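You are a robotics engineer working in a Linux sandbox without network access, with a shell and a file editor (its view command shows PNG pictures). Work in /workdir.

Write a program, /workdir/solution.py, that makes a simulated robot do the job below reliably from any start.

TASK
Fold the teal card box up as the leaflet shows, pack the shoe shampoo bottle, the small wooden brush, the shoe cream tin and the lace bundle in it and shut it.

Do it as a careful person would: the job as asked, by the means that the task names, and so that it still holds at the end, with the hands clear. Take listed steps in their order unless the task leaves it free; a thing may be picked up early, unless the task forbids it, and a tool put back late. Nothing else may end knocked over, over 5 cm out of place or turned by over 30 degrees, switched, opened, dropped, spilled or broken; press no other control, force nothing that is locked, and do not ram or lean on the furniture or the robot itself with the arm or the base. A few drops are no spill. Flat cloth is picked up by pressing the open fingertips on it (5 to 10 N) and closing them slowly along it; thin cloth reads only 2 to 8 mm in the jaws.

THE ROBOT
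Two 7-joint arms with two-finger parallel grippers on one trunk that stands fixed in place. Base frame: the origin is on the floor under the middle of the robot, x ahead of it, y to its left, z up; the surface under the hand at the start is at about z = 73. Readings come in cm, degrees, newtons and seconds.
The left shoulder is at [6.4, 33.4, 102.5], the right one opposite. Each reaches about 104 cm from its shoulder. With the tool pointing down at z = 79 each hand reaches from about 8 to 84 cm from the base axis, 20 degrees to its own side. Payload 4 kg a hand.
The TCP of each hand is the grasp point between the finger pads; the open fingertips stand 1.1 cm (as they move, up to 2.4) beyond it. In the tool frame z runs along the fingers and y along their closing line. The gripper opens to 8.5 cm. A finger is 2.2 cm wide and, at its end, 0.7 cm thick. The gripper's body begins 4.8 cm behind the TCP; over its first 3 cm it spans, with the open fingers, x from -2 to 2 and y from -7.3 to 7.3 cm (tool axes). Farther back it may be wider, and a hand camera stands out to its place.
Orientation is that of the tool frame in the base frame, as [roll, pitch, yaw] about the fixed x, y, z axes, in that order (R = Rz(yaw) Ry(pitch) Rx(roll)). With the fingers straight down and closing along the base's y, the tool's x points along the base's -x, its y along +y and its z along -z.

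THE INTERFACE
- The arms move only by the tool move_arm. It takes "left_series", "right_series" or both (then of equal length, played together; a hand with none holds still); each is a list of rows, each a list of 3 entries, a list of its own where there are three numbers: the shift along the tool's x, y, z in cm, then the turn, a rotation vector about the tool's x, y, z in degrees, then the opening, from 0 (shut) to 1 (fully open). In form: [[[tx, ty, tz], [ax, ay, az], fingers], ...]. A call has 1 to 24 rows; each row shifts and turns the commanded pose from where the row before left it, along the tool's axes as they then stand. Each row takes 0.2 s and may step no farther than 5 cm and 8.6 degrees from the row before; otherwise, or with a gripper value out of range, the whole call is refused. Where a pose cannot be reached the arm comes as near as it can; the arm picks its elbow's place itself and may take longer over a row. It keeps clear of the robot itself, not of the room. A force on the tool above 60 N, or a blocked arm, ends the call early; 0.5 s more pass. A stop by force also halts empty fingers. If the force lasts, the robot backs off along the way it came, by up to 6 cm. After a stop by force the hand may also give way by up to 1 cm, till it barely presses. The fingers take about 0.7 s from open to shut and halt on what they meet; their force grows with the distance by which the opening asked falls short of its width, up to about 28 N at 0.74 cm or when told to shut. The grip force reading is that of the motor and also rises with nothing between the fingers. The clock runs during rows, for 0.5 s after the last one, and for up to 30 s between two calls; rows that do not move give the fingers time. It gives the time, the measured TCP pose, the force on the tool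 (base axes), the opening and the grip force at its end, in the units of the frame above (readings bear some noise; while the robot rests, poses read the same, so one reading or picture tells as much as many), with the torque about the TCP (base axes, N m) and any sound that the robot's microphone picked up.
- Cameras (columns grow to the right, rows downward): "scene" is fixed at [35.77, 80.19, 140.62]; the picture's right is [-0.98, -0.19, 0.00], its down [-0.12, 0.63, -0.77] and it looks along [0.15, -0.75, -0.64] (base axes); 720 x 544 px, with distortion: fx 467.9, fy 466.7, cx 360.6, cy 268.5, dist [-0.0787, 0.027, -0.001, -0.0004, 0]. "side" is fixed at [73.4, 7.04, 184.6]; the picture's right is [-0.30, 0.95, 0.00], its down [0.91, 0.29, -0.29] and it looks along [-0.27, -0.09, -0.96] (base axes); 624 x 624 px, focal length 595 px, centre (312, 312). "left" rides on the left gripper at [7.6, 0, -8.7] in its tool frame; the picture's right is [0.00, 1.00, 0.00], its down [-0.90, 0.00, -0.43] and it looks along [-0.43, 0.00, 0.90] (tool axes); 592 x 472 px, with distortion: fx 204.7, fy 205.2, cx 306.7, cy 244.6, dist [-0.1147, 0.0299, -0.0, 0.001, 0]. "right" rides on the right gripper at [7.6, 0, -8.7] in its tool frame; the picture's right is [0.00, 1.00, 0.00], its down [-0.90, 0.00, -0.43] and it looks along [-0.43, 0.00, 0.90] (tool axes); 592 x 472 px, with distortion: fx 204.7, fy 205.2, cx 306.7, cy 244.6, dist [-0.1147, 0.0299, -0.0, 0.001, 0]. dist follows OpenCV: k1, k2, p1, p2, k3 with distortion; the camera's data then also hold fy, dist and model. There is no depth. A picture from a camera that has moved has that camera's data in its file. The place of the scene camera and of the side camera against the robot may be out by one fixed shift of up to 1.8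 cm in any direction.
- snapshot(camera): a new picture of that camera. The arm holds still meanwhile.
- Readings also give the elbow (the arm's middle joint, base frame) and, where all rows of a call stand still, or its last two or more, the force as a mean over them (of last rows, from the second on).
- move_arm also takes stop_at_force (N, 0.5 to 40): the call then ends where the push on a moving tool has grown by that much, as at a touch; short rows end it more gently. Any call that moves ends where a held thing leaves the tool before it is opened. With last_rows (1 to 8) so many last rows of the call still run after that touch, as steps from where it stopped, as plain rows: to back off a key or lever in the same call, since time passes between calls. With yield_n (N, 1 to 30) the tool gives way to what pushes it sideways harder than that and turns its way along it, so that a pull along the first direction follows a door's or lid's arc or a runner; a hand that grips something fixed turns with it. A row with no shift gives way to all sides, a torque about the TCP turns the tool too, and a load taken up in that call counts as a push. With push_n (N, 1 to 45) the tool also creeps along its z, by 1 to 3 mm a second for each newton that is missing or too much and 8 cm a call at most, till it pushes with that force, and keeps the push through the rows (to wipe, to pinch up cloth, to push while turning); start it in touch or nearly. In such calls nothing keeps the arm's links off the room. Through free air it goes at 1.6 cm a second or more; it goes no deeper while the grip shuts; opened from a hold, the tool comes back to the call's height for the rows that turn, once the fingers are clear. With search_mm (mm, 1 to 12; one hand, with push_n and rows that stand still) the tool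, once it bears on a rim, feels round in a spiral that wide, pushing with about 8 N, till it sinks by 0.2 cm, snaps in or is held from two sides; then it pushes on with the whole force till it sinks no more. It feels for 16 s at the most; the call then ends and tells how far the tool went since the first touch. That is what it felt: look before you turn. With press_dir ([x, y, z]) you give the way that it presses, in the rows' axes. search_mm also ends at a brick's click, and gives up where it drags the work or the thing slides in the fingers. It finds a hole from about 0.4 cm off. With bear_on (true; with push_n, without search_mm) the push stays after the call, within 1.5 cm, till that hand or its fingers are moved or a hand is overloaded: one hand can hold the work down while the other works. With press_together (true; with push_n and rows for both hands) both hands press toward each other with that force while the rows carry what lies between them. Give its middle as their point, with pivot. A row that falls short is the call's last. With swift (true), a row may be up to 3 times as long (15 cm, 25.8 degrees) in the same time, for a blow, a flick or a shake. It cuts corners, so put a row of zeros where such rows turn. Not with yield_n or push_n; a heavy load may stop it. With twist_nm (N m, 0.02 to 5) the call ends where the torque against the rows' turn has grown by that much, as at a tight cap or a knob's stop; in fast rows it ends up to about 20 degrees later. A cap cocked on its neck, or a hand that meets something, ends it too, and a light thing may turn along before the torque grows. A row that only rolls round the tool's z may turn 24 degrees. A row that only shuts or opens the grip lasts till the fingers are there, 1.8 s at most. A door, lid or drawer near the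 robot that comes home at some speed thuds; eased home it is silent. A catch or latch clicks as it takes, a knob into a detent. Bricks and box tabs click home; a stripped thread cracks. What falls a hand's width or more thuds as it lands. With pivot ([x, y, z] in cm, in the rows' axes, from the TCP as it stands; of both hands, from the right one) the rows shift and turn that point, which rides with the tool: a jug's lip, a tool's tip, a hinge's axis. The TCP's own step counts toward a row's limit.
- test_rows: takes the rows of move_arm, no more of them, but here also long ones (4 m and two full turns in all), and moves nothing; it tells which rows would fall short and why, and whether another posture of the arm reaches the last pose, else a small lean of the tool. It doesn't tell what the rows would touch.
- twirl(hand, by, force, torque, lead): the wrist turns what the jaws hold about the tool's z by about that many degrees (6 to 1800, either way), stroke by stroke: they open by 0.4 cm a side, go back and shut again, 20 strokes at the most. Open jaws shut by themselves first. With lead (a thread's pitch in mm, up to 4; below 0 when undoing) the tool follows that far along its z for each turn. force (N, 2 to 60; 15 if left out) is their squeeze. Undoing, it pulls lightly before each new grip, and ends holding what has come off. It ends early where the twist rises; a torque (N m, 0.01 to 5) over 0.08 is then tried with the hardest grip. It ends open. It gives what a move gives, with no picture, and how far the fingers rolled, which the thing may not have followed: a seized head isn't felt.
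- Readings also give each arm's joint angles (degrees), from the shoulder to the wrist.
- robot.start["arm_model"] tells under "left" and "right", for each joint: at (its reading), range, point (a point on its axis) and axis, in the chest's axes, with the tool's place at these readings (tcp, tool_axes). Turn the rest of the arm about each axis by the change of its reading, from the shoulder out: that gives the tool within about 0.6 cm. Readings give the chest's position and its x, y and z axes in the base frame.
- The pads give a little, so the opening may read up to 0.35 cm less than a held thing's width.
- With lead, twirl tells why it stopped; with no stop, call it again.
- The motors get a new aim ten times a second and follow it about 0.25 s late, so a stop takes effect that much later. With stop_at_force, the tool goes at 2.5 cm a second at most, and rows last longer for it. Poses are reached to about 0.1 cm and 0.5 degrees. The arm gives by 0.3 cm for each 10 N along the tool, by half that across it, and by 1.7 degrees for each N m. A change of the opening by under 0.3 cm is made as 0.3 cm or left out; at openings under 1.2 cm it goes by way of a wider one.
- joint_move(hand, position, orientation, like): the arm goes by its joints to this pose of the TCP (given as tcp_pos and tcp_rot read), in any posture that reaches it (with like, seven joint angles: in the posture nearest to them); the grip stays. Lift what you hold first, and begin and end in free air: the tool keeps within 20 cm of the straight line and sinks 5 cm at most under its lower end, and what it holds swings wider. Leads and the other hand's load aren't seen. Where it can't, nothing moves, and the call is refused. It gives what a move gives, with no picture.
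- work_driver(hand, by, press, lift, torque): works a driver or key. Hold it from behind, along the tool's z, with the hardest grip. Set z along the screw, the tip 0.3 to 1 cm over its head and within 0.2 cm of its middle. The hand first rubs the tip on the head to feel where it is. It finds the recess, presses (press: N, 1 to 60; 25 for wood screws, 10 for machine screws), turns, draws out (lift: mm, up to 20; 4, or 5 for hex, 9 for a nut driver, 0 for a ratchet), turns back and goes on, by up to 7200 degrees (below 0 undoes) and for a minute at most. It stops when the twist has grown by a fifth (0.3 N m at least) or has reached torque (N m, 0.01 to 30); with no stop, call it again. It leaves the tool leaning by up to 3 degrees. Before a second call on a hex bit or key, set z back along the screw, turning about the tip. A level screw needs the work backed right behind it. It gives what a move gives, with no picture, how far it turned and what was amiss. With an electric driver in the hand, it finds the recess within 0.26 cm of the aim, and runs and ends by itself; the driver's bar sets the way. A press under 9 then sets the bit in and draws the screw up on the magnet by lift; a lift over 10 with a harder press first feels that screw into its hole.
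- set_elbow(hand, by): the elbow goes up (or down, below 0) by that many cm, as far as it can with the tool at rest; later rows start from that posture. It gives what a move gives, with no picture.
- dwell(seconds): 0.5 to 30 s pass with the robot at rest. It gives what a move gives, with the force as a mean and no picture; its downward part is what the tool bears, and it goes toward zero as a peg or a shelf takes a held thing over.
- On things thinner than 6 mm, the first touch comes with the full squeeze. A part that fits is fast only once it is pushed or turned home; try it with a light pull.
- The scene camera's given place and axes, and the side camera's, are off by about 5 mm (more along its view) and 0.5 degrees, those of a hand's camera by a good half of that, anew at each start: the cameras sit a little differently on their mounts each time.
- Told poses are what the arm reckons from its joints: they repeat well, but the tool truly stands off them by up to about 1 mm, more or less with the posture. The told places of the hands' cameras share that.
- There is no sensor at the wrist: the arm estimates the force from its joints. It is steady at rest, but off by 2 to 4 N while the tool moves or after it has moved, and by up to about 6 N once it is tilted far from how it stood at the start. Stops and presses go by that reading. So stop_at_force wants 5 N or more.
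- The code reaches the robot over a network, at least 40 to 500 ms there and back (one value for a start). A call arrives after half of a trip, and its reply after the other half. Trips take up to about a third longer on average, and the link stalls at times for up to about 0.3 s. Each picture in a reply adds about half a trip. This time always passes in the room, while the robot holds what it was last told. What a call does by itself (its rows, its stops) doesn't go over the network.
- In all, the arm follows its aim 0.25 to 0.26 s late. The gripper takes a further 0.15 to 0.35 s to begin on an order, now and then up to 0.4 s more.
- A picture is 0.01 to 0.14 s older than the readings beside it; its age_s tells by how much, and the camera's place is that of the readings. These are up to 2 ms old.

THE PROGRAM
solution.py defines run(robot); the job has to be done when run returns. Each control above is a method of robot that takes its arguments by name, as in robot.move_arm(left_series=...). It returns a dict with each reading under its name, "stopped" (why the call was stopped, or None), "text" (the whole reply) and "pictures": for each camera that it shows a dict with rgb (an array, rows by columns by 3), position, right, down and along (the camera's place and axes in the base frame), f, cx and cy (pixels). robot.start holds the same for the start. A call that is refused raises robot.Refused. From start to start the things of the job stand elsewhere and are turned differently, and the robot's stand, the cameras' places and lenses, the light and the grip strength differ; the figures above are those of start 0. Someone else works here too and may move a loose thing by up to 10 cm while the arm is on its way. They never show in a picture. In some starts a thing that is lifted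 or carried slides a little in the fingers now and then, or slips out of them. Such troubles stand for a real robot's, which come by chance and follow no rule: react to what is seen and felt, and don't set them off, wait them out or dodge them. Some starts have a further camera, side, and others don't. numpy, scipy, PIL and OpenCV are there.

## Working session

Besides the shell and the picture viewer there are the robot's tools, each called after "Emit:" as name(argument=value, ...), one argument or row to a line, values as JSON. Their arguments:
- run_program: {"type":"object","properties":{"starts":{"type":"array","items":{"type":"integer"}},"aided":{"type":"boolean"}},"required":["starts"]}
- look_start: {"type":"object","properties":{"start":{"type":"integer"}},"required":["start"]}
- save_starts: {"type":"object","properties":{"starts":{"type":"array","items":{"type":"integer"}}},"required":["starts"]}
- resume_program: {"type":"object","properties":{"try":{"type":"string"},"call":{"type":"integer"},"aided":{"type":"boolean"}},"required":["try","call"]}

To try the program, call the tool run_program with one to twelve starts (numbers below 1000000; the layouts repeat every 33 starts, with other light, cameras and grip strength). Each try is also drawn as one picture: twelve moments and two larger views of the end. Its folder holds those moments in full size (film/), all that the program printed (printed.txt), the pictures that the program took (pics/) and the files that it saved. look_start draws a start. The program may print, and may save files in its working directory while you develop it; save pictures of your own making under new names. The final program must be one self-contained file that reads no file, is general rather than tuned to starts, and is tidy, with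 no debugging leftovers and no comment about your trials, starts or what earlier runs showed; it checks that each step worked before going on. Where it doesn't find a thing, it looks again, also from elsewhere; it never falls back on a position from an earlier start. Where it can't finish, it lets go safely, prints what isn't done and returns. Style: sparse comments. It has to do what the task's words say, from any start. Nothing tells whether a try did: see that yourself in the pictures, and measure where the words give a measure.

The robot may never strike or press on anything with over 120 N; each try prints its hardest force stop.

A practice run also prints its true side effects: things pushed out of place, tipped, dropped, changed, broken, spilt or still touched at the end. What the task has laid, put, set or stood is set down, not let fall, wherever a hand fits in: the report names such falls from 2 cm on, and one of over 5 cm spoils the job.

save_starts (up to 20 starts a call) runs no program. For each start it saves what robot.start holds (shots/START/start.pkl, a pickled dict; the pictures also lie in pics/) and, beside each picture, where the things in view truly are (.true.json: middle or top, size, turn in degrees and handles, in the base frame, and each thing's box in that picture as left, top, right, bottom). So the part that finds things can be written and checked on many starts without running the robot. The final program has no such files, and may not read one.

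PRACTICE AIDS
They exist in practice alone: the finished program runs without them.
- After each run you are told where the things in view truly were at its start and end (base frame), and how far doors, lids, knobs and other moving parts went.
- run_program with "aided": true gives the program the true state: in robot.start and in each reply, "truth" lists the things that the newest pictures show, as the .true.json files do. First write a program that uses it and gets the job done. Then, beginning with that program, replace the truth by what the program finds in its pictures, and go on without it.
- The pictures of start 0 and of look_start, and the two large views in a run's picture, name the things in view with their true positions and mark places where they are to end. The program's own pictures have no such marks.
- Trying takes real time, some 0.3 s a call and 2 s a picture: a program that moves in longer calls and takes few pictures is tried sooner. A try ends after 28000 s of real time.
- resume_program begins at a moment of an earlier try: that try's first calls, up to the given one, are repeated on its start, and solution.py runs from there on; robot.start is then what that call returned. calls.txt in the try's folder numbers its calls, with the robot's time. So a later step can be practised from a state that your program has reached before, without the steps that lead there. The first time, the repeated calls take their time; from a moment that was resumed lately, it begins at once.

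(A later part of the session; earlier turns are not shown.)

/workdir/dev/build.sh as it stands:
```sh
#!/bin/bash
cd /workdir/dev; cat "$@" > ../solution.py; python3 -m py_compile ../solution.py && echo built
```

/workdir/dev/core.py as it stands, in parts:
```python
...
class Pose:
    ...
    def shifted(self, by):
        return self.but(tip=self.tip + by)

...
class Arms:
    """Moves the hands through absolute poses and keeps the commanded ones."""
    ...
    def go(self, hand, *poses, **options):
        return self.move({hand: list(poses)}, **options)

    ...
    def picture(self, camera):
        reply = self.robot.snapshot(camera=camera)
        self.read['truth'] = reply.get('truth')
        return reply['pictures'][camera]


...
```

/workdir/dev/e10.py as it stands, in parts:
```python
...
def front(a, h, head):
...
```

```bash
cd /workdir; head -24 $(ls -d runs/*|tail -1)/printed.txt | cut -c1-160
```

```text
over t75 RS=140 rfe=-10 rbe=-10 l(-4.73 1.15 3.12|4 1 9|w2.5) [56.4 19.3 73.1 y2 t0]
over t77 RS=143 rfe=-18 rbe=-18 l(-4.87 1.16 2.92|1 2 12|w2.5) [56.4 19.3 73.1 y2 t0]
held t84 RS=144 rfe=-20 rbe=-20 l(-4.88 1.16 2.90|2 1 9|w2.5) [56.4 19.3 73.1 y2 t0]
rest t87 RS=85 rfe=-8 rbe=-8 l(0.09 1.10 9.68|0 -1 1|w2.5) [56.4 19.3 73.1 y2 t0]
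hold t94 RS=85 rfe=-8 rbe=-8 r(0.18 -1.23 0.88|-11 -13 47|w0.0) [56.5 18.9 73.1 y2 t0]
edge t101 LS=1 RS=85 rfe=-8 rbe=-8 l(5.50 -1.23 -0.46|14 -1 1|w0.0) [57.7 19.1 73.1 y2 t0]
edge t103 LS=1 RS=85 rfe=-8 rbe=-8 l(5.28 -1.22 -0.41|18 -2 1|w0.0) [57.9 19.1 73.1 y2 t0]
up t106 LS=34 RS=85 rfe=-8 rbe=-8 l(3.96 -1.23 2.90|19 -2 8|w0.0) [58.0 19.1 73.1 y2 t0]
rest t111 LS=12 RS=85 rfe=-8 rbe=-8 l(3.43 -1.10 -0.02|0 -2 5|w6.5) [58.0 19.1 73.1 y2 t0]
up2 t114 LS=59 RS=85 rfe=-8 rbe=-8 l(-0.49 -1.02 2.76|7 0 5|w6.5) [58.0 19.1 73.1 y2 t0]
pinch t116 LS=88 RS=85 rfe=-8 rbe=-8 l(0.01 -1.07 2.90|-2 1 1|w0.3) [58.0 19.1 73.1 y2 t0]
over t121 LS=145 RS=85 lfe=-21 rfe=-8 lbe=-20 rbe=-8 l(-4.94 -1.07 2.69|11 -2 13|w2.6) [58.0 19.1 73.1 y2 t0]
held t129 LS=148 RS=85 lfe=-34 rfe=-8 lbe=-34 rbe=-8 l(-5.09 -1.06 2.49|8 -2 9|w2.6) [58.1 19.1 73.1 y2 t0]
rest t131 LS=87 RS=85 lfe=-16 rfe=-8 lbe=-16 rbe=-8 l(0.02 -1.08 9.45|-0 -0 1|w2.5) [58.1 19.1 73.1 y2 t0]
ear t165 RS=85 lfe=-16 rfe=-8 rbe=84 l(6.46 9.34 10.03|2 -1 -0|w3.0) [56.9 17.7 73.2 y1 t0]
ear t191 LS=87 RS=86 lfe=-16 rfe=84 rbe=84 l(6.35 -9.25 9.87|0 2 1|w3.0) [56.7 17.7 73.2 y2 t0]
ear t222 LS=85 lfe=-16 rfe=84 lbe=84 rbe=84 l(-6.66 9.32 9.88|-1 -1 -1|w3.0) [56.7 17.7 73.2 y2 t0]
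ear t248 LS=85 RS=86 lfe=84 rfe=84 lbe=84 rbe=84 l(-6.58 -9.12 9.86|-0 -1 0|w3.0) [57.0 17.8 73.2 y1 t0]
end t249 LS=85 RS=86 lfe=84 rfe=84 lbe=84 rbe=84 [56.9 17.8 73.2 y1 t0]
hold t260 LS=85 RS=86 lfe=84 rfe=84 lbe=84 rbe=84 l(0.08 2.98 0.47|-7 1 27|w0.0) [56.9 17.8 73.1 y1 t0]
edge t267 LS=85 RS=86 lfe=84 rfe=84 lbe=84 rbe=84 r(6.52 0.30 0.02|20 -3 27|w0.0) [57.0 17.8 73.1 y1 t0]
up t270 LS=85 RS=86 lfe=84 rfe=84 lbe=84 rbe=84 WT=7 IW=7 r(5.64 0.06 1.46|19 -0 3|w0.0) [57.1 18.3 73.1 y0 t0]
rest t275 LS=85 RS=86 lfe=84 rfe=84 lbe=84 rbe=84 r(4.52 -0.20 0.16|6 -6 25|w6.8) [57.1 18.3 73.1 y0 t0]
up2 t278 LS=85 RS=86 lfe=84 rfe=84 lbe=84 rbe=84 WT=5 IW=6 r(1.41 0.18 1.34|20 1 3|w6.8) [57.3 19.3 73.1 y0 t0]
```

```bash
cd /workdir; awk '$2>246 && $2<256' runs/026_start1/calls.txt | cut -c1-100
cat > dev/r.py <<'E'

def run(robot):
    a = Arms(robot)
    a.picture('side'); a.go('left', a.aim['left'].shifted([0, 15, 5]))
    front(a, 'right', 90)
E
dev/build.sh core.py dbg.py e9.py e10.py r.py
```

```text
98 246.5 s move_arm
99 247.6 s move_arm
100 249.1 s move_arm
101 249.4 s snapshot
102 251.8 s move_arm
103 255.4 s move_arm
built
```

Emit:
resume_program(
  try="026_start1",
  call=100,
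  aided=true,
)

```text
start 1: the program ran to its end; ended at 324 s after 39 calls; force stops 0; side effects: none; picture: runs/027_start1/film.png
truly, at the start (base frame, cm): teal card box middle [63.1, 17.9, 73.1], turned 28.0 degrees; shoe shampoo bottle middle [57.8, -14.7, 74.4], turned 73.0 degrees; teal card box inside top [63.0, 18.0, 73.3], turned 28.0 degrees; small wooden brush middle [64.1, -16.7, 74.5], turned 68.0 degrees; shoe cream tin middle [70.7, -19.0, 74.4], turned 71.0 degrees; lace bundle middle [77.3, -21.2, 74.3], turned 75.0 degrees; teal card box left back ear middle [46.0, 22.1, 73.1], turned to 0.0 degrees (shut 90.0, open 0.0); teal card box left side middle [51.6, 11.7, 73.1], turned to 0.0 degrees (shut 90.0, open 0.0); teal card box back wall middle [57.4, 28.5, 73.1], turned to -0.0 degrees (shut 90.0, open 0.0); cream goods tray middle [67.3, -17.8, 73.6], turned 71.0 degrees; teal card box left lid wing middle [41.2, 33.4, 73.1], turned to 0.0 degrees (shut 90.0, open 0.0); teal card box left front ear middle [57.1, 1.4, 73.1], turned to -0.0 degrees (shut 90.0, open 0.0); teal card box lid middle [51.9, 38.7, 73.1], turned to -0.0 degrees (shut 90.0, open 0.0); teal card box front wall middle [68.8, 7.2, 73.1], turned to -0.0 degrees (shut 90.0, open 0.0); teal card box right back ear middle [69.0, 34.4, 73.1], turned to 0.0 degrees (shut 90.0, open 0.0); teal card box wall top middle [70.3, 4.4, 73.1], turned to 0.0 degrees (shut 90.0, open 0.0)
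truly, at the end (base frame, cm): teal card box middle [57.2, 17.7, 73.2], turned 1.0 degrees; shoe shampoo bottle middle [57.8, -14.7, 74.4], turned 73.0 degrees; teal card box inside top [57.2, 17.9, 73.3], turned 1.0 degrees; small wooden brush middle [64.1, -16.7, 74.5], turned 68.0 degrees; shoe cream tin middle [70.7, -19.0, 74.4], turned 71.0 degrees; lace bundle middle [77.3, -21.2, 74.3], turned 75.0 degrees; teal card box inner wall middle [57.4, 7.4, 79.7], turned to 72.7 degrees (shut 90.0, open 0.0); teal card box wall top middle [57.5, 4.9, 78.1], turned to 27.6 degrees (shut 90.0, open 0.0); teal card box front wall middle [57.5, 6.7, 75.4], turned to 51.9 degrees (shut 90.0, open 0.0); teal card box left front ear middle [50.1, 8.6, 76.2], turned to 88.2 degrees (shut 90.0, open 0.0); teal card box right front ear middle [64.8, 9.0, 76.3], turned to 88.2 degrees (shut 90.0, open 0.0); teal card box left back ear middle [49.7, 26.7, 76.2], turned to 84.2 degrees (shut 90.0, open 0.0); teal card box right back ear middle [64.4, 27.0, 76.3], turned to 83.7 degrees (shut 90.0, open 0.0); teal card box left side middle [46.9, 17.5, 76.1], turned to 87.6 degrees (shut 90.0, open 0.0); teal card box back wall middle [56.9, 29.8, 73.1], turned to -0.0 degrees (shut 90.0, open 0.0); teal card box right side middle [67.6, 17.9, 76.1], turned to 85.6 degrees (shut 90.0, open 0.0)
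truly, parts that move: teal card box left back ear turns from 90 (shut) to 0 (open) degrees: 0 at the start, -34 to 150.5 on the way, 84.2 at the end; teal card box left side turns from 90 (shut) to 0 (open) degrees: 0 at the start, -0.1 to 148.4 on the way, 87.6 at the end; teal card box back wall turns from 90 (shut) to 0 (open) degrees: -0 at the start, -0.4 to 0.3 on the way, -0 at the end; teal card box left lid wing turns from 90 (shut) to 0 (open) degrees: 0 at the start, 0 to 0 on the way, 0 at the end; teal card box left front ear turns from 90 (shut) to 0 (open) degrees: -0 at the start, -34.1 to 150.8 on the way, 88.2 at the end; teal card box lid turns from 90 (shut) to 0 (open) degrees: -0 at the start, -0 to -0 on the way, 0 at the end; teal card box front wall turns from 90 (shut) to 0 (open) degrees: -0 at the start, -1.3 to 90.5 on the way, 51.9 at the end; teal card box right back ear turns from 90 (shut) to 0 (open) degrees: 0 at the start, -20.3 to 150.1 on the way, 83.7 at the end
hold t261 LS=85 RS=86 lfe=84 rfe=84 lbe=84 rbe=84 l(-0.09 2.84 0.48|-8 3 29|w0.0) [56.9 17.8 73.1 y1 t0]
edge t268 LS=85 RS=86 lfe=84 rfe=84 lbe=84 rbe=84 r(6.21 0.20 0.05|18 1 -0|w0.0) [57.1 17.9 73.1 y1 t0]
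up t271 LS=85 RS=86 lfe=84 rfe=84 lbe=84 rbe=84 WT=14 IW=26 r(4.73 0.20 3.80|18 -3 8|w0.0) [57.1 18.0 73.1 y1 t0]
rest t276 LS=85 RS=86 lfe=84 rfe=84 lbe=84 rbe=84 IW=8 r(3.79 0.06 0.37|1 1 2|w6.5) [57.1 18.0 73.1 y1 t0]
up2 t280 LS=85 RS=86 lfe=84 rfe=84 lbe=84 rbe=84 WT=14 IW=48 r(-0.36 0.12 3.42|7 3 1|w6.5) [57.1 18.0 73.1 y1 t0]
pinch t282 LS=85 RS=86 lfe=84 rfe=84 lbe=84 rbe=84 FW=4 WT=12 IW=74 r(0.30 0.02 3.57|2 2 1|w0.3) [57.1 18.0 73.1 y1 t0]
lifted t285 LS=85 RS=86 lfe=84 rfe=84 lbe=84 rbe=84 FW=53 WT=2 IW=34 r(3.92 -0.01 8.14|0 1 -8|w0.3) [57.1 18.0 73.1 y1 t0]
push t290 LS=85 RS=84 lfe=91 rfe=91 lbe=84 rbe=84 FW=90 WT=12 IW=83 r(-5.54 -0.00 6.45|-0 -0 6|w2.0) [57.2 18.0 73.1 y1 t0]
rest t292 LS=85 RS=84 lfe=88 rfe=88 lbe=84 rbe=84 FW=45 WT=1 IW=41 r(2.08 0.08 12.83|-1 0 -0|w2.0) [57.2 18.0 73.1 y1 t0]
roll t303 LS=85 RS=84 lfe=90 rfe=90 lbe=84 rbe=84 FW=90 WT=8 IW=63 r(-1.64 0.05 5.97|1 2 1|w5.5) [57.2 17.9 73.1 y1 t0]
roll t306 LS=85 RS=84 lfe=90 rfe=90 lbe=84 rbe=84 FW=90 WT=10 IW=82 r(-2.07 -0.01 5.25|2 2 3|w5.0) [57.2 17.9 73.1 y1 t0]
  ! 307 stopped in row 3 (right hand): the held thing left the tool; the commanded pose is now the measured one
roll t308 LS=84 RS=84 lfe=90 rfe=90 lbe=84 rbe=84 FW=90 WT=10 IW=99 r(-2.02 0.12 4.78|-0 3 3|w4.4) [57.2 18.0 73.1 y1 t0]
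roll t310 LS=84 RS=84 lfe=90 rfe=90 lbe=84 rbe=84 FW=90 WT=9 IW=117 r(-1.83 0.01 3.97|2 1 6|w4.0) [57.2 18.0 73.1 y1 t0]
roll t312 LS=85 RS=85 lfe=90 rfe=90 lbe=84 rbe=84 FW=90 WT=16 IW=122 r(-1.65 0.12 3.10|3 -1 13|w3.6) [57.2 18.0 73.1 y1 t0]
roll t314 LS=86 RS=86 lfe=90 rfe=90 lbe=84 rbe=84 FW=90 WT=28 IW=125 r(-1.06 0.14 2.80|1 -1 16|w2.5) [57.2 18.0 73.1 y1 t0]
roll t316 LS=87 RS=87 lfe=90 rfe=90 lbe=84 rbe=84 FW=90 WT=47 IW=124 r(-0.56 0.11 2.10|-0 1 8|w1.4) [57.2 18.0 73.1 y1 t0]
shut t318 LS=88 RS=88 lfe=90 rfe=90 lbe=84 rbe=84 FW=90 WT=58 IW=122 r(-0.30 0.13 1.93|0 1 7|w0.9) [57.2 18.0 73.1 y1 t0]
open t320 LS=88 RS=88 lfe=90 rfe=90 lbe=84 rbe=84 FW=90 WT=46 IW=117 r(-0.44 0.02 1.64|-2 -0 1|w3.0) [57.2 17.8 73.1 y1 t0]
done t323 LS=88 RS=86 lfe=88 rfe=88 lbe=84 rbe=84 FW=52 WT=28 IW=73 r(-0.43 0.04 11.91|1 1 0|w3.0) [57.2 17.7 73.2 y1 t0]
done t323 LS=88 RS=86 lfe=88 rfe=88 lbe=84 rbe=84 FW=52 WT=28 IW=73 [57.2 17.7 73.2 y1 t0]
```

```bash
cd /workdir && wc -l dev/*.py && cat dev/core.py
```

```text
   79 dev/base.py
  201 dev/core.py
   33 dev/dbg.py
   18 dev/e1.py
   40 dev/e10.py
   44 dev/e2.py
   18 dev/e3.py
   60 dev/e4.py
   29 dev/e5.py
   84 dev/e6.py
   63 dev/e7.py
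   77 dev/e8.py
  117 dev/e9.py
    5 dev/r.py
  868 total
import math
import re

import cv2
import numpy as np
from scipy import optimize
from scipy.spatial.transform import Rotation

HANDS = ('left', 'right')
OTHER = {'left': 'right', 'right': 'left'}
SHOULDER = {'left': np.array([6.4, 33.4, 102.5]), 'right': np.array([6.4, -33.4, 102.5])}
FULL = 8.5
UP = np.array([0.0, 0.0, 1.0])


class Trouble(Exception):
    pass


def sin(deg):
    return math.sin(math.radians(deg))


def cos(deg):
    return math.cos(math.radians(deg))


def wrap(deg):
    return (deg + 180.0) % 360.0 - 180.0


def turn(vector):
    return Rotation.from_rotvec(np.asarray(vector, float), degrees=True).as_matrix()


def rotvec(matrix):
    return Rotation.from_matrix(matrix).as_rotvec(degrees=True)


def finger_reach(width):
    """How far the fingertips stand beyond the TCP at this opening."""
    return 2.36 - 1.26 * (max(width - 0.8, 0.0) / 7.7) ** 2.15


class Pose:
    """A hand: the point between its fingertips, the heading of its camera, the lean of its wrist, its opening."""

    def __init__(self, tip, heading, lean=(0.0, 0.0), width=0.0):
        self.tip = np.array(tip, float)
        self.heading = float(heading)
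        self.lean = np.array(lean, float)
        self.width = float(width)

    def but(self, **changes):
        return Pose(**{**vars(self), **changes})

    def shifted(self, by):
        return self.but(tip=self.tip + by)

    def axes(self):
        return turn([-self.lean[1], self.lean[0], 0]) @ turn([0, 0, self.heading]) @ np.diag([1.0, -1.0, -1.0])

    def tcp(self):
        return self.tip - self.axes()[:, 2] * finger_reach(self.width)

    def wrist(self):
        return self.tcp() - self.axes()[:, 2] * 31.0

    def toward(self, goal, part):
        mix = lambda a, b: a + (b - a) * part
        return Pose(mix(self.tip, goal.tip), mix(self.heading, goal.heading), mix(self.lean, goal.lean),
                    mix(self.width, goal.width))


class Arms:
    """Moves the hands through absolute poses and keeps the commanded ones."""

    def __init__(self, robot):
        self.robot = robot
        self.read = dict(robot.start)
        self.aim = {}
        self.loaded = False
        for hand in HANDS:
            self.aim[hand] = self.actual(hand, min(self.read[hand + '_width'], FULL))
            self.aim[hand].heading = self.near_heading(hand, self.aim[hand].heading)

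    def near_heading(self, hand, heading):
        roll = self.read[hand + '_joint angles'][6]
        guess = self.bearing(hand, self.read[hand + '_tcp_pos']) + (roll if hand == 'right' else -roll)
        return guess + wrap(heading - guess)

    def bearing(self, hand, point):
        return math.degrees(math.atan2(point[1] - SHOULDER[hand][1], point[0] - SHOULDER[hand][0]))

    def actual(self, hand, width=None):
        width = self.read[hand + '_width'] if width is None else width
        axes = Rotation.from_euler('xyz', self.read[hand + '_tcp_rot'], degrees=True).as_matrix()
        back = -axes[:, 2]
        side = math.hypot(back[0], back[1])
        lean = back[:2] / max(side, 1e-9) * math.degrees(math.atan2(side, back[2]))
        flat = turn([lean[1], -lean[0], 0]) @ axes
        heading = math.degrees(math.atan2(flat[1, 0], flat[0, 0]))
        if hand in self.aim:
            heading = self.aim[hand].heading + wrap(heading - self.aim[hand].heading)
        return Pose(np.array(self.read[hand + '_tcp_pos']) + axes[:, 2] * finger_reach(width), heading, lean, width)

    def force(self, hand):
        return np.array(self.read[hand + '_wrist_force'], float)

    def width(self, hand):
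        return self.read[hand + '_width']

    def unwrapped(self, hand, pose):
        """The same pose, with its heading inside the range of the last joint."""
        middle = self.bearing(hand, pose.wrist())
        return pose.but(heading=middle + wrap(pose.heading - middle))

    def steps(self, hand, poses, speed):
        out, last = [], self.aim[hand]
        for pose in poses:
            pose = self.unwrapped(hand, pose)
            swing = math.hypot(pose.heading - last.heading, np.linalg.norm(pose.lean - last.lean))
            count = max(1, math.ceil(np.linalg.norm(pose.tip - last.tip) / (0.2 * speed) - 1e-6),
                        math.ceil(np.linalg.norm(pose.tcp() - last.tcp()) / 4.5), math.ceil(swing / 7.5))
            out += [last.toward(pose, (i + 1) / count) for i in range(count)]
            last = pose
        return out

    def rows(self, hand, steps):
        out, last = [], self.aim[hand]
        for pose in steps:
            axes = last.axes()
            out.append([(axes.T @ (pose.tcp() - last.tcp())).tolist(), rotvec(axes.T @ pose.axes()).tolist(),
                        float(np.clip(pose.width / FULL, 0, 1))])
            last = pose
        return out

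    def move(self, paths, speed=20.0, settle=0, **options):
        """Plays a list of poses for each hand. Gives the reason if the move was stopped."""
        steps = {hand: self.steps(hand, poses, speed) for hand, poses in paths.items()}
        total = max(len(s) for s in steps.values()) + settle
        steps = {hand: s + s[-1:] * (total - len(s)) for hand, s in steps.items()}
        done = slips = 0
        while done < total:
            part = {hand: s[done:done + 24] for hand, s in steps.items()}
            self.read.update(self.robot.move_arm(
                **{hand + '_series': self.rows(hand, s) for hand, s in part.items()}, **options))
            self.heard()
            lines = self.read['text'].splitlines()
            reason = self.read['stopped'] or next((s for s in lines if 'short by' in s or 'out of reach' in s), None)
            for hand, s in part.items():
                self.aim[hand] = self.actual(hand, s[-1].width) if reason else s[-1]
            if not reason:
                done += 24
                continue
            row = re.search(r'stopped in row (\d+).*held thing left', self.read['text'])
            if self.loaded or not row or slips > 5:
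                return reason
            slips += 1
            done = min(done + int(row.group(1)) - 1, total - 1)
            steps = {hand: self.steps(hand, s[done:], speed) for hand, s in steps.items()}
            total, done = max(len(s) for s in steps.values()), 0
            steps = {hand: s + s[-1:] * (total - len(s)) for hand, s in steps.items()}
        return None

    def heard(self):
        pass

    def go(self, hand, *poses, **options):
        return self.move({hand: list(poses)}, **options)

    def wait(self, seconds):
        self.read.update(self.robot.dwell(seconds=seconds))
        self.heard()

    def picture(self, camera):
        reply = self.robot.snapshot(camera=camera)
        self.read['truth'] = reply.get('truth')
        return reply['pictures'][camera]


class Frame:
    """The blank's own axes: x across it, y from the front wall to the lid, z up from the table."""

    def __init__(self, x, y, yaw, z):
        self.origin = np.array([x, y, z], float)
        self.yaw = float(yaw)
        self.axes = turn([0, 0, yaw])

    def point(self, *p):
        return self.origin + self.axes @ np.array(p, float)

    def local(self, p):
        return (np.asarray(p, float) - self.origin) @ self.axes

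    def pose(self, tip, heading, lean=(0.0, 0.0), width=0.0):
        return Pose(self.point(*tip), heading + self.yaw, self.axes[:2, :2] @ np.array(lean, float), width)

    def crease(self, x, y, outward):
        """Axes on a crease, with x pointing out along the flat panel."""
        return Frame(*self.point(x, y, 0)[:2], self.yaw + outward, self.origin[2])
```

```bash
cd /workdir && cat dev/dbg.py dev/e9.py dev/e10.py dev/r.py dev/build.sh
```

```text
SHORT = {'left side': 'LS', 'right side': 'RS', 'left front ear': 'lfe', 'right front ear': 'rfe', 'left back ear': 'lbe', 'right back ear': 'rbe',
         'front wall': 'FW', 'wall top': 'WT', 'inner wall': 'IW', 'back wall': 'BW', 'lid': 'LID', 'left lid wing': 'lw', 'right lid wing': 'rw', 'lid flap': 'FL'}
_KNOWN = {'stopped', 't', 'chest position', 'chest axes'}

def _heard(self):
    for line in self.read['text'].split('\n'):
        k = line.split(':')[0]
        if k in _KNOWN or k == 'stops so far' or k.startswith('left_') or k.startswith('right_') or 'joints allow' in k: continue
        print('  !', '%.0f' % self.read['t'], line[:230])
Arms.heard = _heard

def truth(a):
    T = a.read.get('truth') or []
    if isinstance(T, dict): T = T.get('things', [])
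    return {t['name'].replace('teal card box ', ''): t for t in T}

def true_frame(a):
    d = truth(a); b = d['teal card box']; c = np.array(b['centre'][:2])
    yaws = []
    for n, off in (('front wall', 90), ('back wall', -90), ('left side', 180), ('right side', 0)):
        if n in d:
            v = np.array(d[n]['pivot'][:2]) - c
            yaws.append(wrap(math.degrees(math.atan2(v[1], v[0])) + off - b['yaw']))
    return Frame(c[0], c[1], b['yaw'] + 0.7 * np.mean(yaws), 73.0)

def st(a, tag='', f=None, hands=()):
    d = truth(a); b = d.get('teal card box')
    s = ' '.join('%s=%.0f' % (SHORT[n], d[n]['now']) for n in SHORT if n in d and abs(d[n]['now']) > 0.7)
    for h in hands:
        p = f.local(a.actual(h).tip); F = a.force(h) @ f.axes
        s += ' %s(%.2f %.2f %.2f|%.0f %.0f %.0f|w%.1f)' % (h[0], *p, *F, a.width(h))
    print(tag, 't%.0f' % a.read['t'], s, b and '[%.1f %.1f %.1f y%.0f t%.0f]' % (*b['centre'], b['yaw'], b['tilt']))

def presser(point, way, lean, camera_up=True, width=0.0):
    return Pose(point + UP * 1.1 * sin(lean), way + (180 if camera_up else 0), (lean * cos(way), lean * sin(way)), width)

def lean_needed(hand, point):
    d = np.linalg.norm(SHOULDER[hand][:2] - point[:2])
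    return math.degrees(math.asin(np.clip((d - 68) / 33.4, 0, 0.75)))

def drag(a, f, g):
    A = abs(wrap(g.yaw)) < 90
    spots = {'left': (0, 26 if A else -18), 'right': (0, -18 if A else 26)}
    far = max(np.linalg.norm(g.point(*s, 0) - f.point(*s, 0)) for s in spots.values())
    part = min(1, 12 / far)
    g = Frame(*(f.origin + (g.origin - f.origin) * part)[:2], f.yaw + wrap(g.yaw - f.yaw) * part, f.origin[2])
    P = {}
    for h, s in spots.items():
        d = g.point(*s, 0) - f.point(*s, 0)
        p0 = f.point(*s, 0) - f.axes[:, 0] * 0.3 * (d @ f.axes[:, 0]); p1 = p0 + d * 1.45
        lean = max(lean_needed(h, p0), lean_needed(h, p1))
        P[h] = [presser(p, a.bearing(h, p0) + 180, lean) for p in (p0, p1)]
    a.move({h: [P[h][0].shifted(UP * 8), P[h][0].shifted(UP * 1.2)] for h in HANDS})
    a.move({h: [P[h][0].shifted(UP * -0.1)] for h in HANDS}, speed=3, settle=1)
    n = int(4 + far * part * 1.2)
    a.move({h: [P[h][0].toward(P[h][1], k / n).shifted(UP * -0.1) for k in range(1, n + 1)] for h in HANDS}, settle=1); st(a, 'dragged', g, HANDS)
    a.move({h: [a.aim[h].shifted(UP * 8)] for h in HANDS})

def hold(a, h, point, way, lean, force=25, camera_up=False):
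    P = lambda z: presser(point + UP * z, way, lean, camera_up)
    a.go(h, P(12), P(1.3), settle=1)
    free = a.force(h)[2]; z = 0.3 - 0.035 * force
    for i in range(3):
        a.go(h, P(z), speed=4, settle=1)
        miss = force - (a.force(h)[2] - free)
        if miss < 4: break
        z -= 0.045 * miss

def let_go(a, h):
    a.go(h, a.aim[h].shifted(UP * 12))

def pry(a, g, h, length, y, head, top=38):
    def P(r, z): return g.pose((r + 0.55, y, z), head, (2, 0))
    c = cos(g.yaw - a.bearing(h, g.origin))
    a.go(h, P(length + 0.6, 8), P(length + 0.6, 0.8), settle=1); a.go(h, P(length + 0.6, -0.2), speed=3)
    pre, z = 1.9, min(-0.1, -0.15 - 0.45 * c)
    a.go(h, P(length, -0.12 - 0.1 * max(c, 0)), P(length - pre, z), speed=2)
    z += 0.5
    a.go(h, P(length - pre, z), speed=0.6, settle=1)
    for i in range(2):
        st(a, 'edge', g, [h])
        miss = 18 - a.force(h) @ g.axes[:, 0]
        if miss < 2: break
        pre += 0.12 * miss; z -= 0.022 * c * miss
        a.go(h, P(length - pre, z), speed=2, settle=1)
    a.go(h, *[P(length * cos(t) - pre, z + (length - 0.5) * (sin(t) - sin(3))) for t in range(5, top + 1, 3)]); st(a, 'up', g, [h])
    a.go(h, P(length + 1.2, 3.5), speed=8)

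def stand(a, g, h, length, y, head):
    def P(r, z, w=6.5, lean=5): return g.pose((r - w / 2, y, z + w / 2 * sin(lean)), head, (lean, 0), w)
    a.go(h, P(length + 1.0, 6), settle=3); a.go(h, P(length + 1.0, 0.2), speed=10); st(a, 'rest', g, [h])
    k = length / 5.8
    a.go(h, *[P(r * k, z * k) for r, z in ((4.7, 0.2), (4.5, 1.0), (4.2, 1.7), (3.8, 2.3), (3.2, 2.8), (2.4, 3.1))], speed=2.5); st(a, 'up2', g, [h])
    a.go(h, P(1.0, 3.5 * k, 3, 0), P(0.15, 3.6 * k, 0, 0), speed=3, settle=3); st(a, 'pinch', g, [h])

def bend_over(a, g, h, length, y, head, top, seconds=6):
    def P(r, z, w=2.5): return g.pose((r - w / 2, y, z), head, (0, 0), w)
    R = length - 0.9
    a.go(h, P(0.6, length * 0.62), settle=2)
    def Q(t): return P(R * cos(t) + 0.15 * sin(t), 0.15 + R * sin(t) - 0.15 * cos(t))
    a.go(h, *[Q(t) for t in list(range(90, top, 6)) + [top]], settle=1)
    extra = 0
    for i in range(8):
        st(a, 'over', g, [h])
        lag = a.actual(h).tip[2] - Q(top).tip[2]
        if lag < 0.25: break
        extra = min(extra + lag * 0.7, 1.0)
        a.go(h, Q(top).shifted(UP * -extra), settle=4)
    a.go(h, Q(top).shifted(UP * -0.4 * extra)); a.wait(seconds); st(a, 'held', g, [h])
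    a.go(h, *[Q(t) for t in range(top, 90, -10)], P(1.25, R), P(1.25, 10)); st(a, 'rest', g, [h])

def fold_ear(a, f, h, s, e, top=150, side=86):
    u = np.array([s * cos(side), 0, sin(side)]); n = np.array([-s * sin(side), 0, cos(side)])
    away = a.bearing(h, f.point(s * 10, e * 9, 0))
    head = min((0, 180), key=lambda d: abs(wrap(f.yaw + 90 + d + s * e * (top - 12) / 2 - away))) + 90
    def P(phi, w, up=3.2, t=4.3, off=0):
        p = np.array([s * 10.15, e * 8.82, 0.15]) + u * up + t * (cos(phi) * np.array([0, e, 0]) + sin(phi) * n) - n * off
        return f.pose(p, head + s * e * phi, (s * (90 - side), 0), w)
    a.go(h, P(-12, 6, 10), P(-12, 6)); a.go(h, P(-12, 0), speed=2, settle=4)
    a.go(h, *[P(p, 0) for p in range(-6, top + 1, 6)], settle=1)
    a.wait(5)
    a.go(h, *[P(p, 0) for p in range(top - 6, 83, -6)])
    a.go(h, P(84, 3), settle=3); a.go(h, P(84, 3, 10)); st(a, 'ear', f, [h])

def first(a, resumed=False):
    goal = Frame(56.5, 19, 0, 73)
    for i in range(0 if resumed else 4):
        f = true_frame(a)
        if abs(wrap(f.yaw - goal.yaw)) < 2.5 and np.linalg.norm(f.origin - goal.origin) < 1: break
        drag(a, f, goal)
    a.picture('side')
    for s in (1, -1):
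        f = true_frame(a)
        g = f.crease(s * 10.15, 0, 90 - s * 90)
        if s < 0 or not resumed:
            a.go('left', g.pose((6.5, 0, 14), s * 90))
            hold(a, 'right', f.point(0, -1, 0), -90, 35, 32); st(a, 'hold', f, ['right'])
            pry(a, g, 'left', 5.8, s * 1.0, s * 90)
            g = true_frame(a).crease(s * 10.15, 0, 90 - s * 90)
            stand(a, g, 'left', 5.8, s * 1.0, s * 90)
        bend_over(a, g, 'left', 5.8, s * 1.0, s * 90, 150)
        a.go('right', a.aim['right'].shifted([0, -8, 12]))
    for s in (1, -1):
        f = true_frame(a)
        hold(a, 'right', f.point(-s * 6, -19, 0), -90, 35, 15)
        for e in (1, -1):
            fold_ear(a, true_frame(a), 'left', s, e)
        let_go(a, 'right')
    a.picture('side'); st(a, 'end')

def hold2(a, h, point, way, lean, head, force=30):
    P = lambda z: Pose(point + UP * (z + 0.55 * sin(lean)), head, (lean * cos(way), lean * sin(way)))
    a.go(h, P(14), P(1.3), settle=1)
    free = a.force(h)[2]; z = 0.3 - 0.035 * force
    for i in range(3):
        a.go(h, P(z), speed=4, settle=1)
        miss = force - (a.force(h)[2] - free)
        if miss < 4: break
        z -= 0.045 * miss

def curl(beta, iota, t, out=0.0):
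    mid = (beta + iota) / 2
    return (5.81 * cos(beta) + 0.68 * cos(mid) + t * cos(iota) + out * sin(iota),
            0.15 + 5.81 * sin(beta) + 0.68 * sin(mid) + t * sin(iota) - out * cos(iota))

def front(a, h, head):
    f = true_frame(a); k = OTHER[h]
    g = f.crease(0, -15.3, -90)
    a.go(h, g.pose((6.5, 0, 14), head))
    hold2(a, k, f.point(0, 3, 0), f.yaw + 90, 35, 0); st(a, 'hold', f, [k])
    pry(a, g, h, 6.05, 0, head)
    g = true_frame(a).crease(0, -15.3, -90)
    stand(a, g, h, 6.05, 0, head)
    g = true_frame(a).crease(0, -9.16, -90)
    def P(r, z, w, lean=0): return g.pose((r - w / 2 * cos(lean), 0, z + w / 2 * sin(lean)), head, (lean, 0), w)
    a.go(h, *[P(*curl(b, 90, 3.3), 0) for b in range(5, 51, 5)], speed=5); st(a, 'lifted', g, [h])
    a.go(h, P(*curl(50, 90, 3.3, 0.15), 2.0), settle=2)
    a.go(h, *[P(*curl(b, i, 4.2, 0.15), 2.0) for b, i in ((60, 112), (75, 131), (90, 149), (90, 165), (88, 182))], speed=4); st(a, 'push', g, [h])
    a.go(h, P(-3.5, 9.0, 2), P(1, 10, 2), P(3, 13, 2), speed=8); st(a, 'rest', g, [h])
    a.picture('scene')
    a.go(h, P(11.5, 9, 5.5, 45), P(11.5, 4.9, 5.5, 45))
    for r, z, w, lean in ((7, 4.9, 5.5, 45), (3.9, 4.9, 5.5, 45), (2, 4.5, 5.5, 45), (0.3, 4.1, 5.5, 45), (0.15, 4.1, 5.0, 30), (0.15, 4.1, 4.5, 15),
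                          (0.15, 3.9, 4.0, 0), (0.15, 2.4, 3.5, 0), (0.15, 1.7, 2.2, 0), (0.15, 1.7, 1.2, 0)):
        a.go(h, P(r, z, w, lean), speed=3, settle=1)
        if r < 1: st(a, 'roll', g, [h])
    a.go(h, P(-0.34, 1.7, 0), settle=5); st(a, 'shut', g, [h])
    a.go(h, P(1.1, 1.7, 3), settle=4); st(a, 'open', g, [h])
    a.go(h, P(1.1, 12, 3)); let_go(a, k); st(a, 'done', g, [h])
    a.picture('scene'); a.picture('side'); st(a, 'done')

def run(robot):
    a = Arms(robot)
    a.picture('side'); a.go('left', a.aim['left'].shifted([0, 15, 5]))
    front(a, 'right', 90)
#!/bin/bash
cd /workdir/dev; cat "$@" > ../solution.py; python3 -m py_compile ../solution.py && echo built
```

```bash
cd /workdir && cat runs/027_start1/printed.txt | cut -c1-220 | tail -40; tail -45 runs/027_start1/calls.txt | cut -c1-120; ls runs/027_start1 runs/027_start1/pics runs/027_start1/film
```

```text
hold t261 LS=85 RS=86 lfe=84 rfe=84 lbe=84 rbe=84 l(-0.09 2.84 0.48|-8 3 29|w0.0) [56.9 17.8 73.1 y1 t0]
edge t268 LS=85 RS=86 lfe=84 rfe=84 lbe=84 rbe=84 r(6.21 0.20 0.05|18 1 -0|w0.0) [57.1 17.9 73.1 y1 t0]
up t271 LS=85 RS=86 lfe=84 rfe=84 lbe=84 rbe=84 WT=14 IW=26 r(4.73 0.20 3.80|18 -3 8|w0.0) [57.1 18.0 73.1 y1 t0]
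rest t276 LS=85 RS=86 lfe=84 rfe=84 lbe=84 rbe=84 IW=8 r(3.79 0.06 0.37|1 1 2|w6.5) [57.1 18.0 73.1 y1 t0]
up2 t280 LS=85 RS=86 lfe=84 rfe=84 lbe=84 rbe=84 WT=14 IW=48 r(-0.36 0.12 3.42|7 3 1|w6.5) [57.1 18.0 73.1 y1 t0]
pinch t282 LS=85 RS=86 lfe=84 rfe=84 lbe=84 rbe=84 FW=4 WT=12 IW=74 r(0.30 0.02 3.57|2 2 1|w0.3) [57.1 18.0 73.1 y1 t0]
lifted t285 LS=85 RS=86 lfe=84 rfe=84 lbe=84 rbe=84 FW=53 WT=2 IW=34 r(3.92 -0.01 8.14|0 1 -8|w0.3) [57.1 18.0 73.1 y1 t0]
push t290 LS=85 RS=84 lfe=91 rfe=91 lbe=84 rbe=84 FW=90 WT=12 IW=83 r(-5.54 -0.00 6.45|-0 -0 6|w2.0) [57.2 18.0 73.1 y1 t0]
rest t292 LS=85 RS=84 lfe=88 rfe=88 lbe=84 rbe=84 FW=45 WT=1 IW=41 r(2.08 0.08 12.83|-1 0 -0|w2.0) [57.2 18.0 73.1 y1 t0]
roll t303 LS=85 RS=84 lfe=90 rfe=90 lbe=84 rbe=84 FW=90 WT=8 IW=63 r(-1.64 0.05 5.97|1 2 1|w5.5) [57.2 17.9 73.1 y1 t0]
roll t306 LS=85 RS=84 lfe=90 rfe=90 lbe=84 rbe=84 FW=90 WT=10 IW=82 r(-2.07 -0.01 5.25|2 2 3|w5.0) [57.2 17.9 73.1 y1 t0]
  ! 307 stopped in row 3 (right hand): the held thing left the tool; the commanded pose is now the measured one
roll t308 LS=84 RS=84 lfe=90 rfe=90 lbe=84 rbe=84 FW=90 WT=10 IW=99 r(-2.02 0.12 4.78|-0 3 3|w4.4) [57.2 18.0 73.1 y1 t0]
roll t310 LS=84 RS=84 lfe=90 rfe=90 lbe=84 rbe=84 FW=90 WT=9 IW=117 r(-1.83 0.01 3.97|2 1 6|w4.0) [57.2 18.0 73.1 y1 t0]
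roll t312 LS=85 RS=85 lfe=90 rfe=90 lbe=84 rbe=84 FW=90 WT=16 IW=122 r(-1.65 0.12 3.10|3 -1 13|w3.6) [57.2 18.0 73.1 y1 t0]
roll t314 LS=86 RS=86 lfe=90 rfe=90 lbe=84 rbe=84 FW=90 WT=28 IW=125 r(-1.06 0.14 2.80|1 -1 16|w2.5) [57.2 18.0 73.1 y1 t0]
roll t316 LS=87 RS=87 lfe=90 rfe=90 lbe=84 rbe=84 FW=90 WT=47 IW=124 r(-0.56 0.11 2.10|-0 1 8|w1.4) [57.2 18.0 73.1 y1 t0]
shut t318 LS=88 RS=88 lfe=90 rfe=90 lbe=84 rbe=84 FW=90 WT=58 IW=122 r(-0.30 0.13 1.93|0 1 7|w0.9) [57.2 18.0 73.1 y1 t0]
open t320 LS=88 RS=88 lfe=90 rfe=90 lbe=84 rbe=84 FW=90 WT=46 IW=117 r(-0.44 0.02 1.64|-2 -0 1|w3.0) [57.2 17.8 73.1 y1 t0]
done t323 LS=88 RS=86 lfe=88 rfe=88 lbe=84 rbe=84 FW=52 WT=28 IW=73 r(-0.43 0.04 11.91|1 1 0|w3.0) [57.2 17.7 73.2 y1 t0]
done t323 LS=88 RS=86 lfe=88 rfe=88 lbe=84 rbe=84 FW=52 WT=28 IW=73 [57.2 17.7 73.2 y1 t0]
95 235.8 s move_arm
96 241.6 s dwell
97 244.5 s move_arm
98 246.5 s move_arm
99 247.6 s move_arm
100 249.1 s move_arm
101 249.4 s snapshot
102 251.8 s move_arm
103 255.4 s move_arm
104 258.3 s move_arm
105 259.9 s move_arm
106 261.0 s move_arm
107 262.8 s move_arm
108 263.9 s move_arm
109 266.1 s move_arm
110 268.0 s move_arm
111 271.2 s move_arm
112 273.3 s move_arm
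113 275.0 s move_arm
114 276.4 s move_arm
115 280.1 s move_arm
116 282.1 s move_arm
117 284.8 s move_arm
118 286.2 s move_arm
119 290.1 s move_arm
120 292.5 s move_arm
121 292.7 s snapshot
122 295.2 s move_arm
123 297.8 s move_arm
124 299.9 s move_arm
125 301.7 s move_arm
126 303.2 s move_arm
127 305.6 s move_arm
128 307.2 s move_arm
129 308.1 s move_arm
130 310.2 s move_arm
131 312.4 s move_arm
132 314.1 s move_arm
133 316.2 s move_arm
134 318.1 s move_arm
135 319.9 s move_arm
136 321.3 s move_arm
137 322.6 s move_arm
138 322.9 s snapshot
139 323.3 s snapshot
runs/027_start1:
calls.txt
film
film.png
pics
printed.txt
solution.py

runs/027_start1/film:
00_68s.png
01_84s.png
02_101s.png
03_114s.png
04_137s.png
05_153s.png
06_184s.png
07_208s.png
08_248s.png
09_275s.png
10_310s.png
11_324s.png

runs/027_start1/pics:
134_side.json
134_side.png
157_scene.json
157_scene.png
175_scene.json
175_scene.png
176_side.json
176_side.png
```

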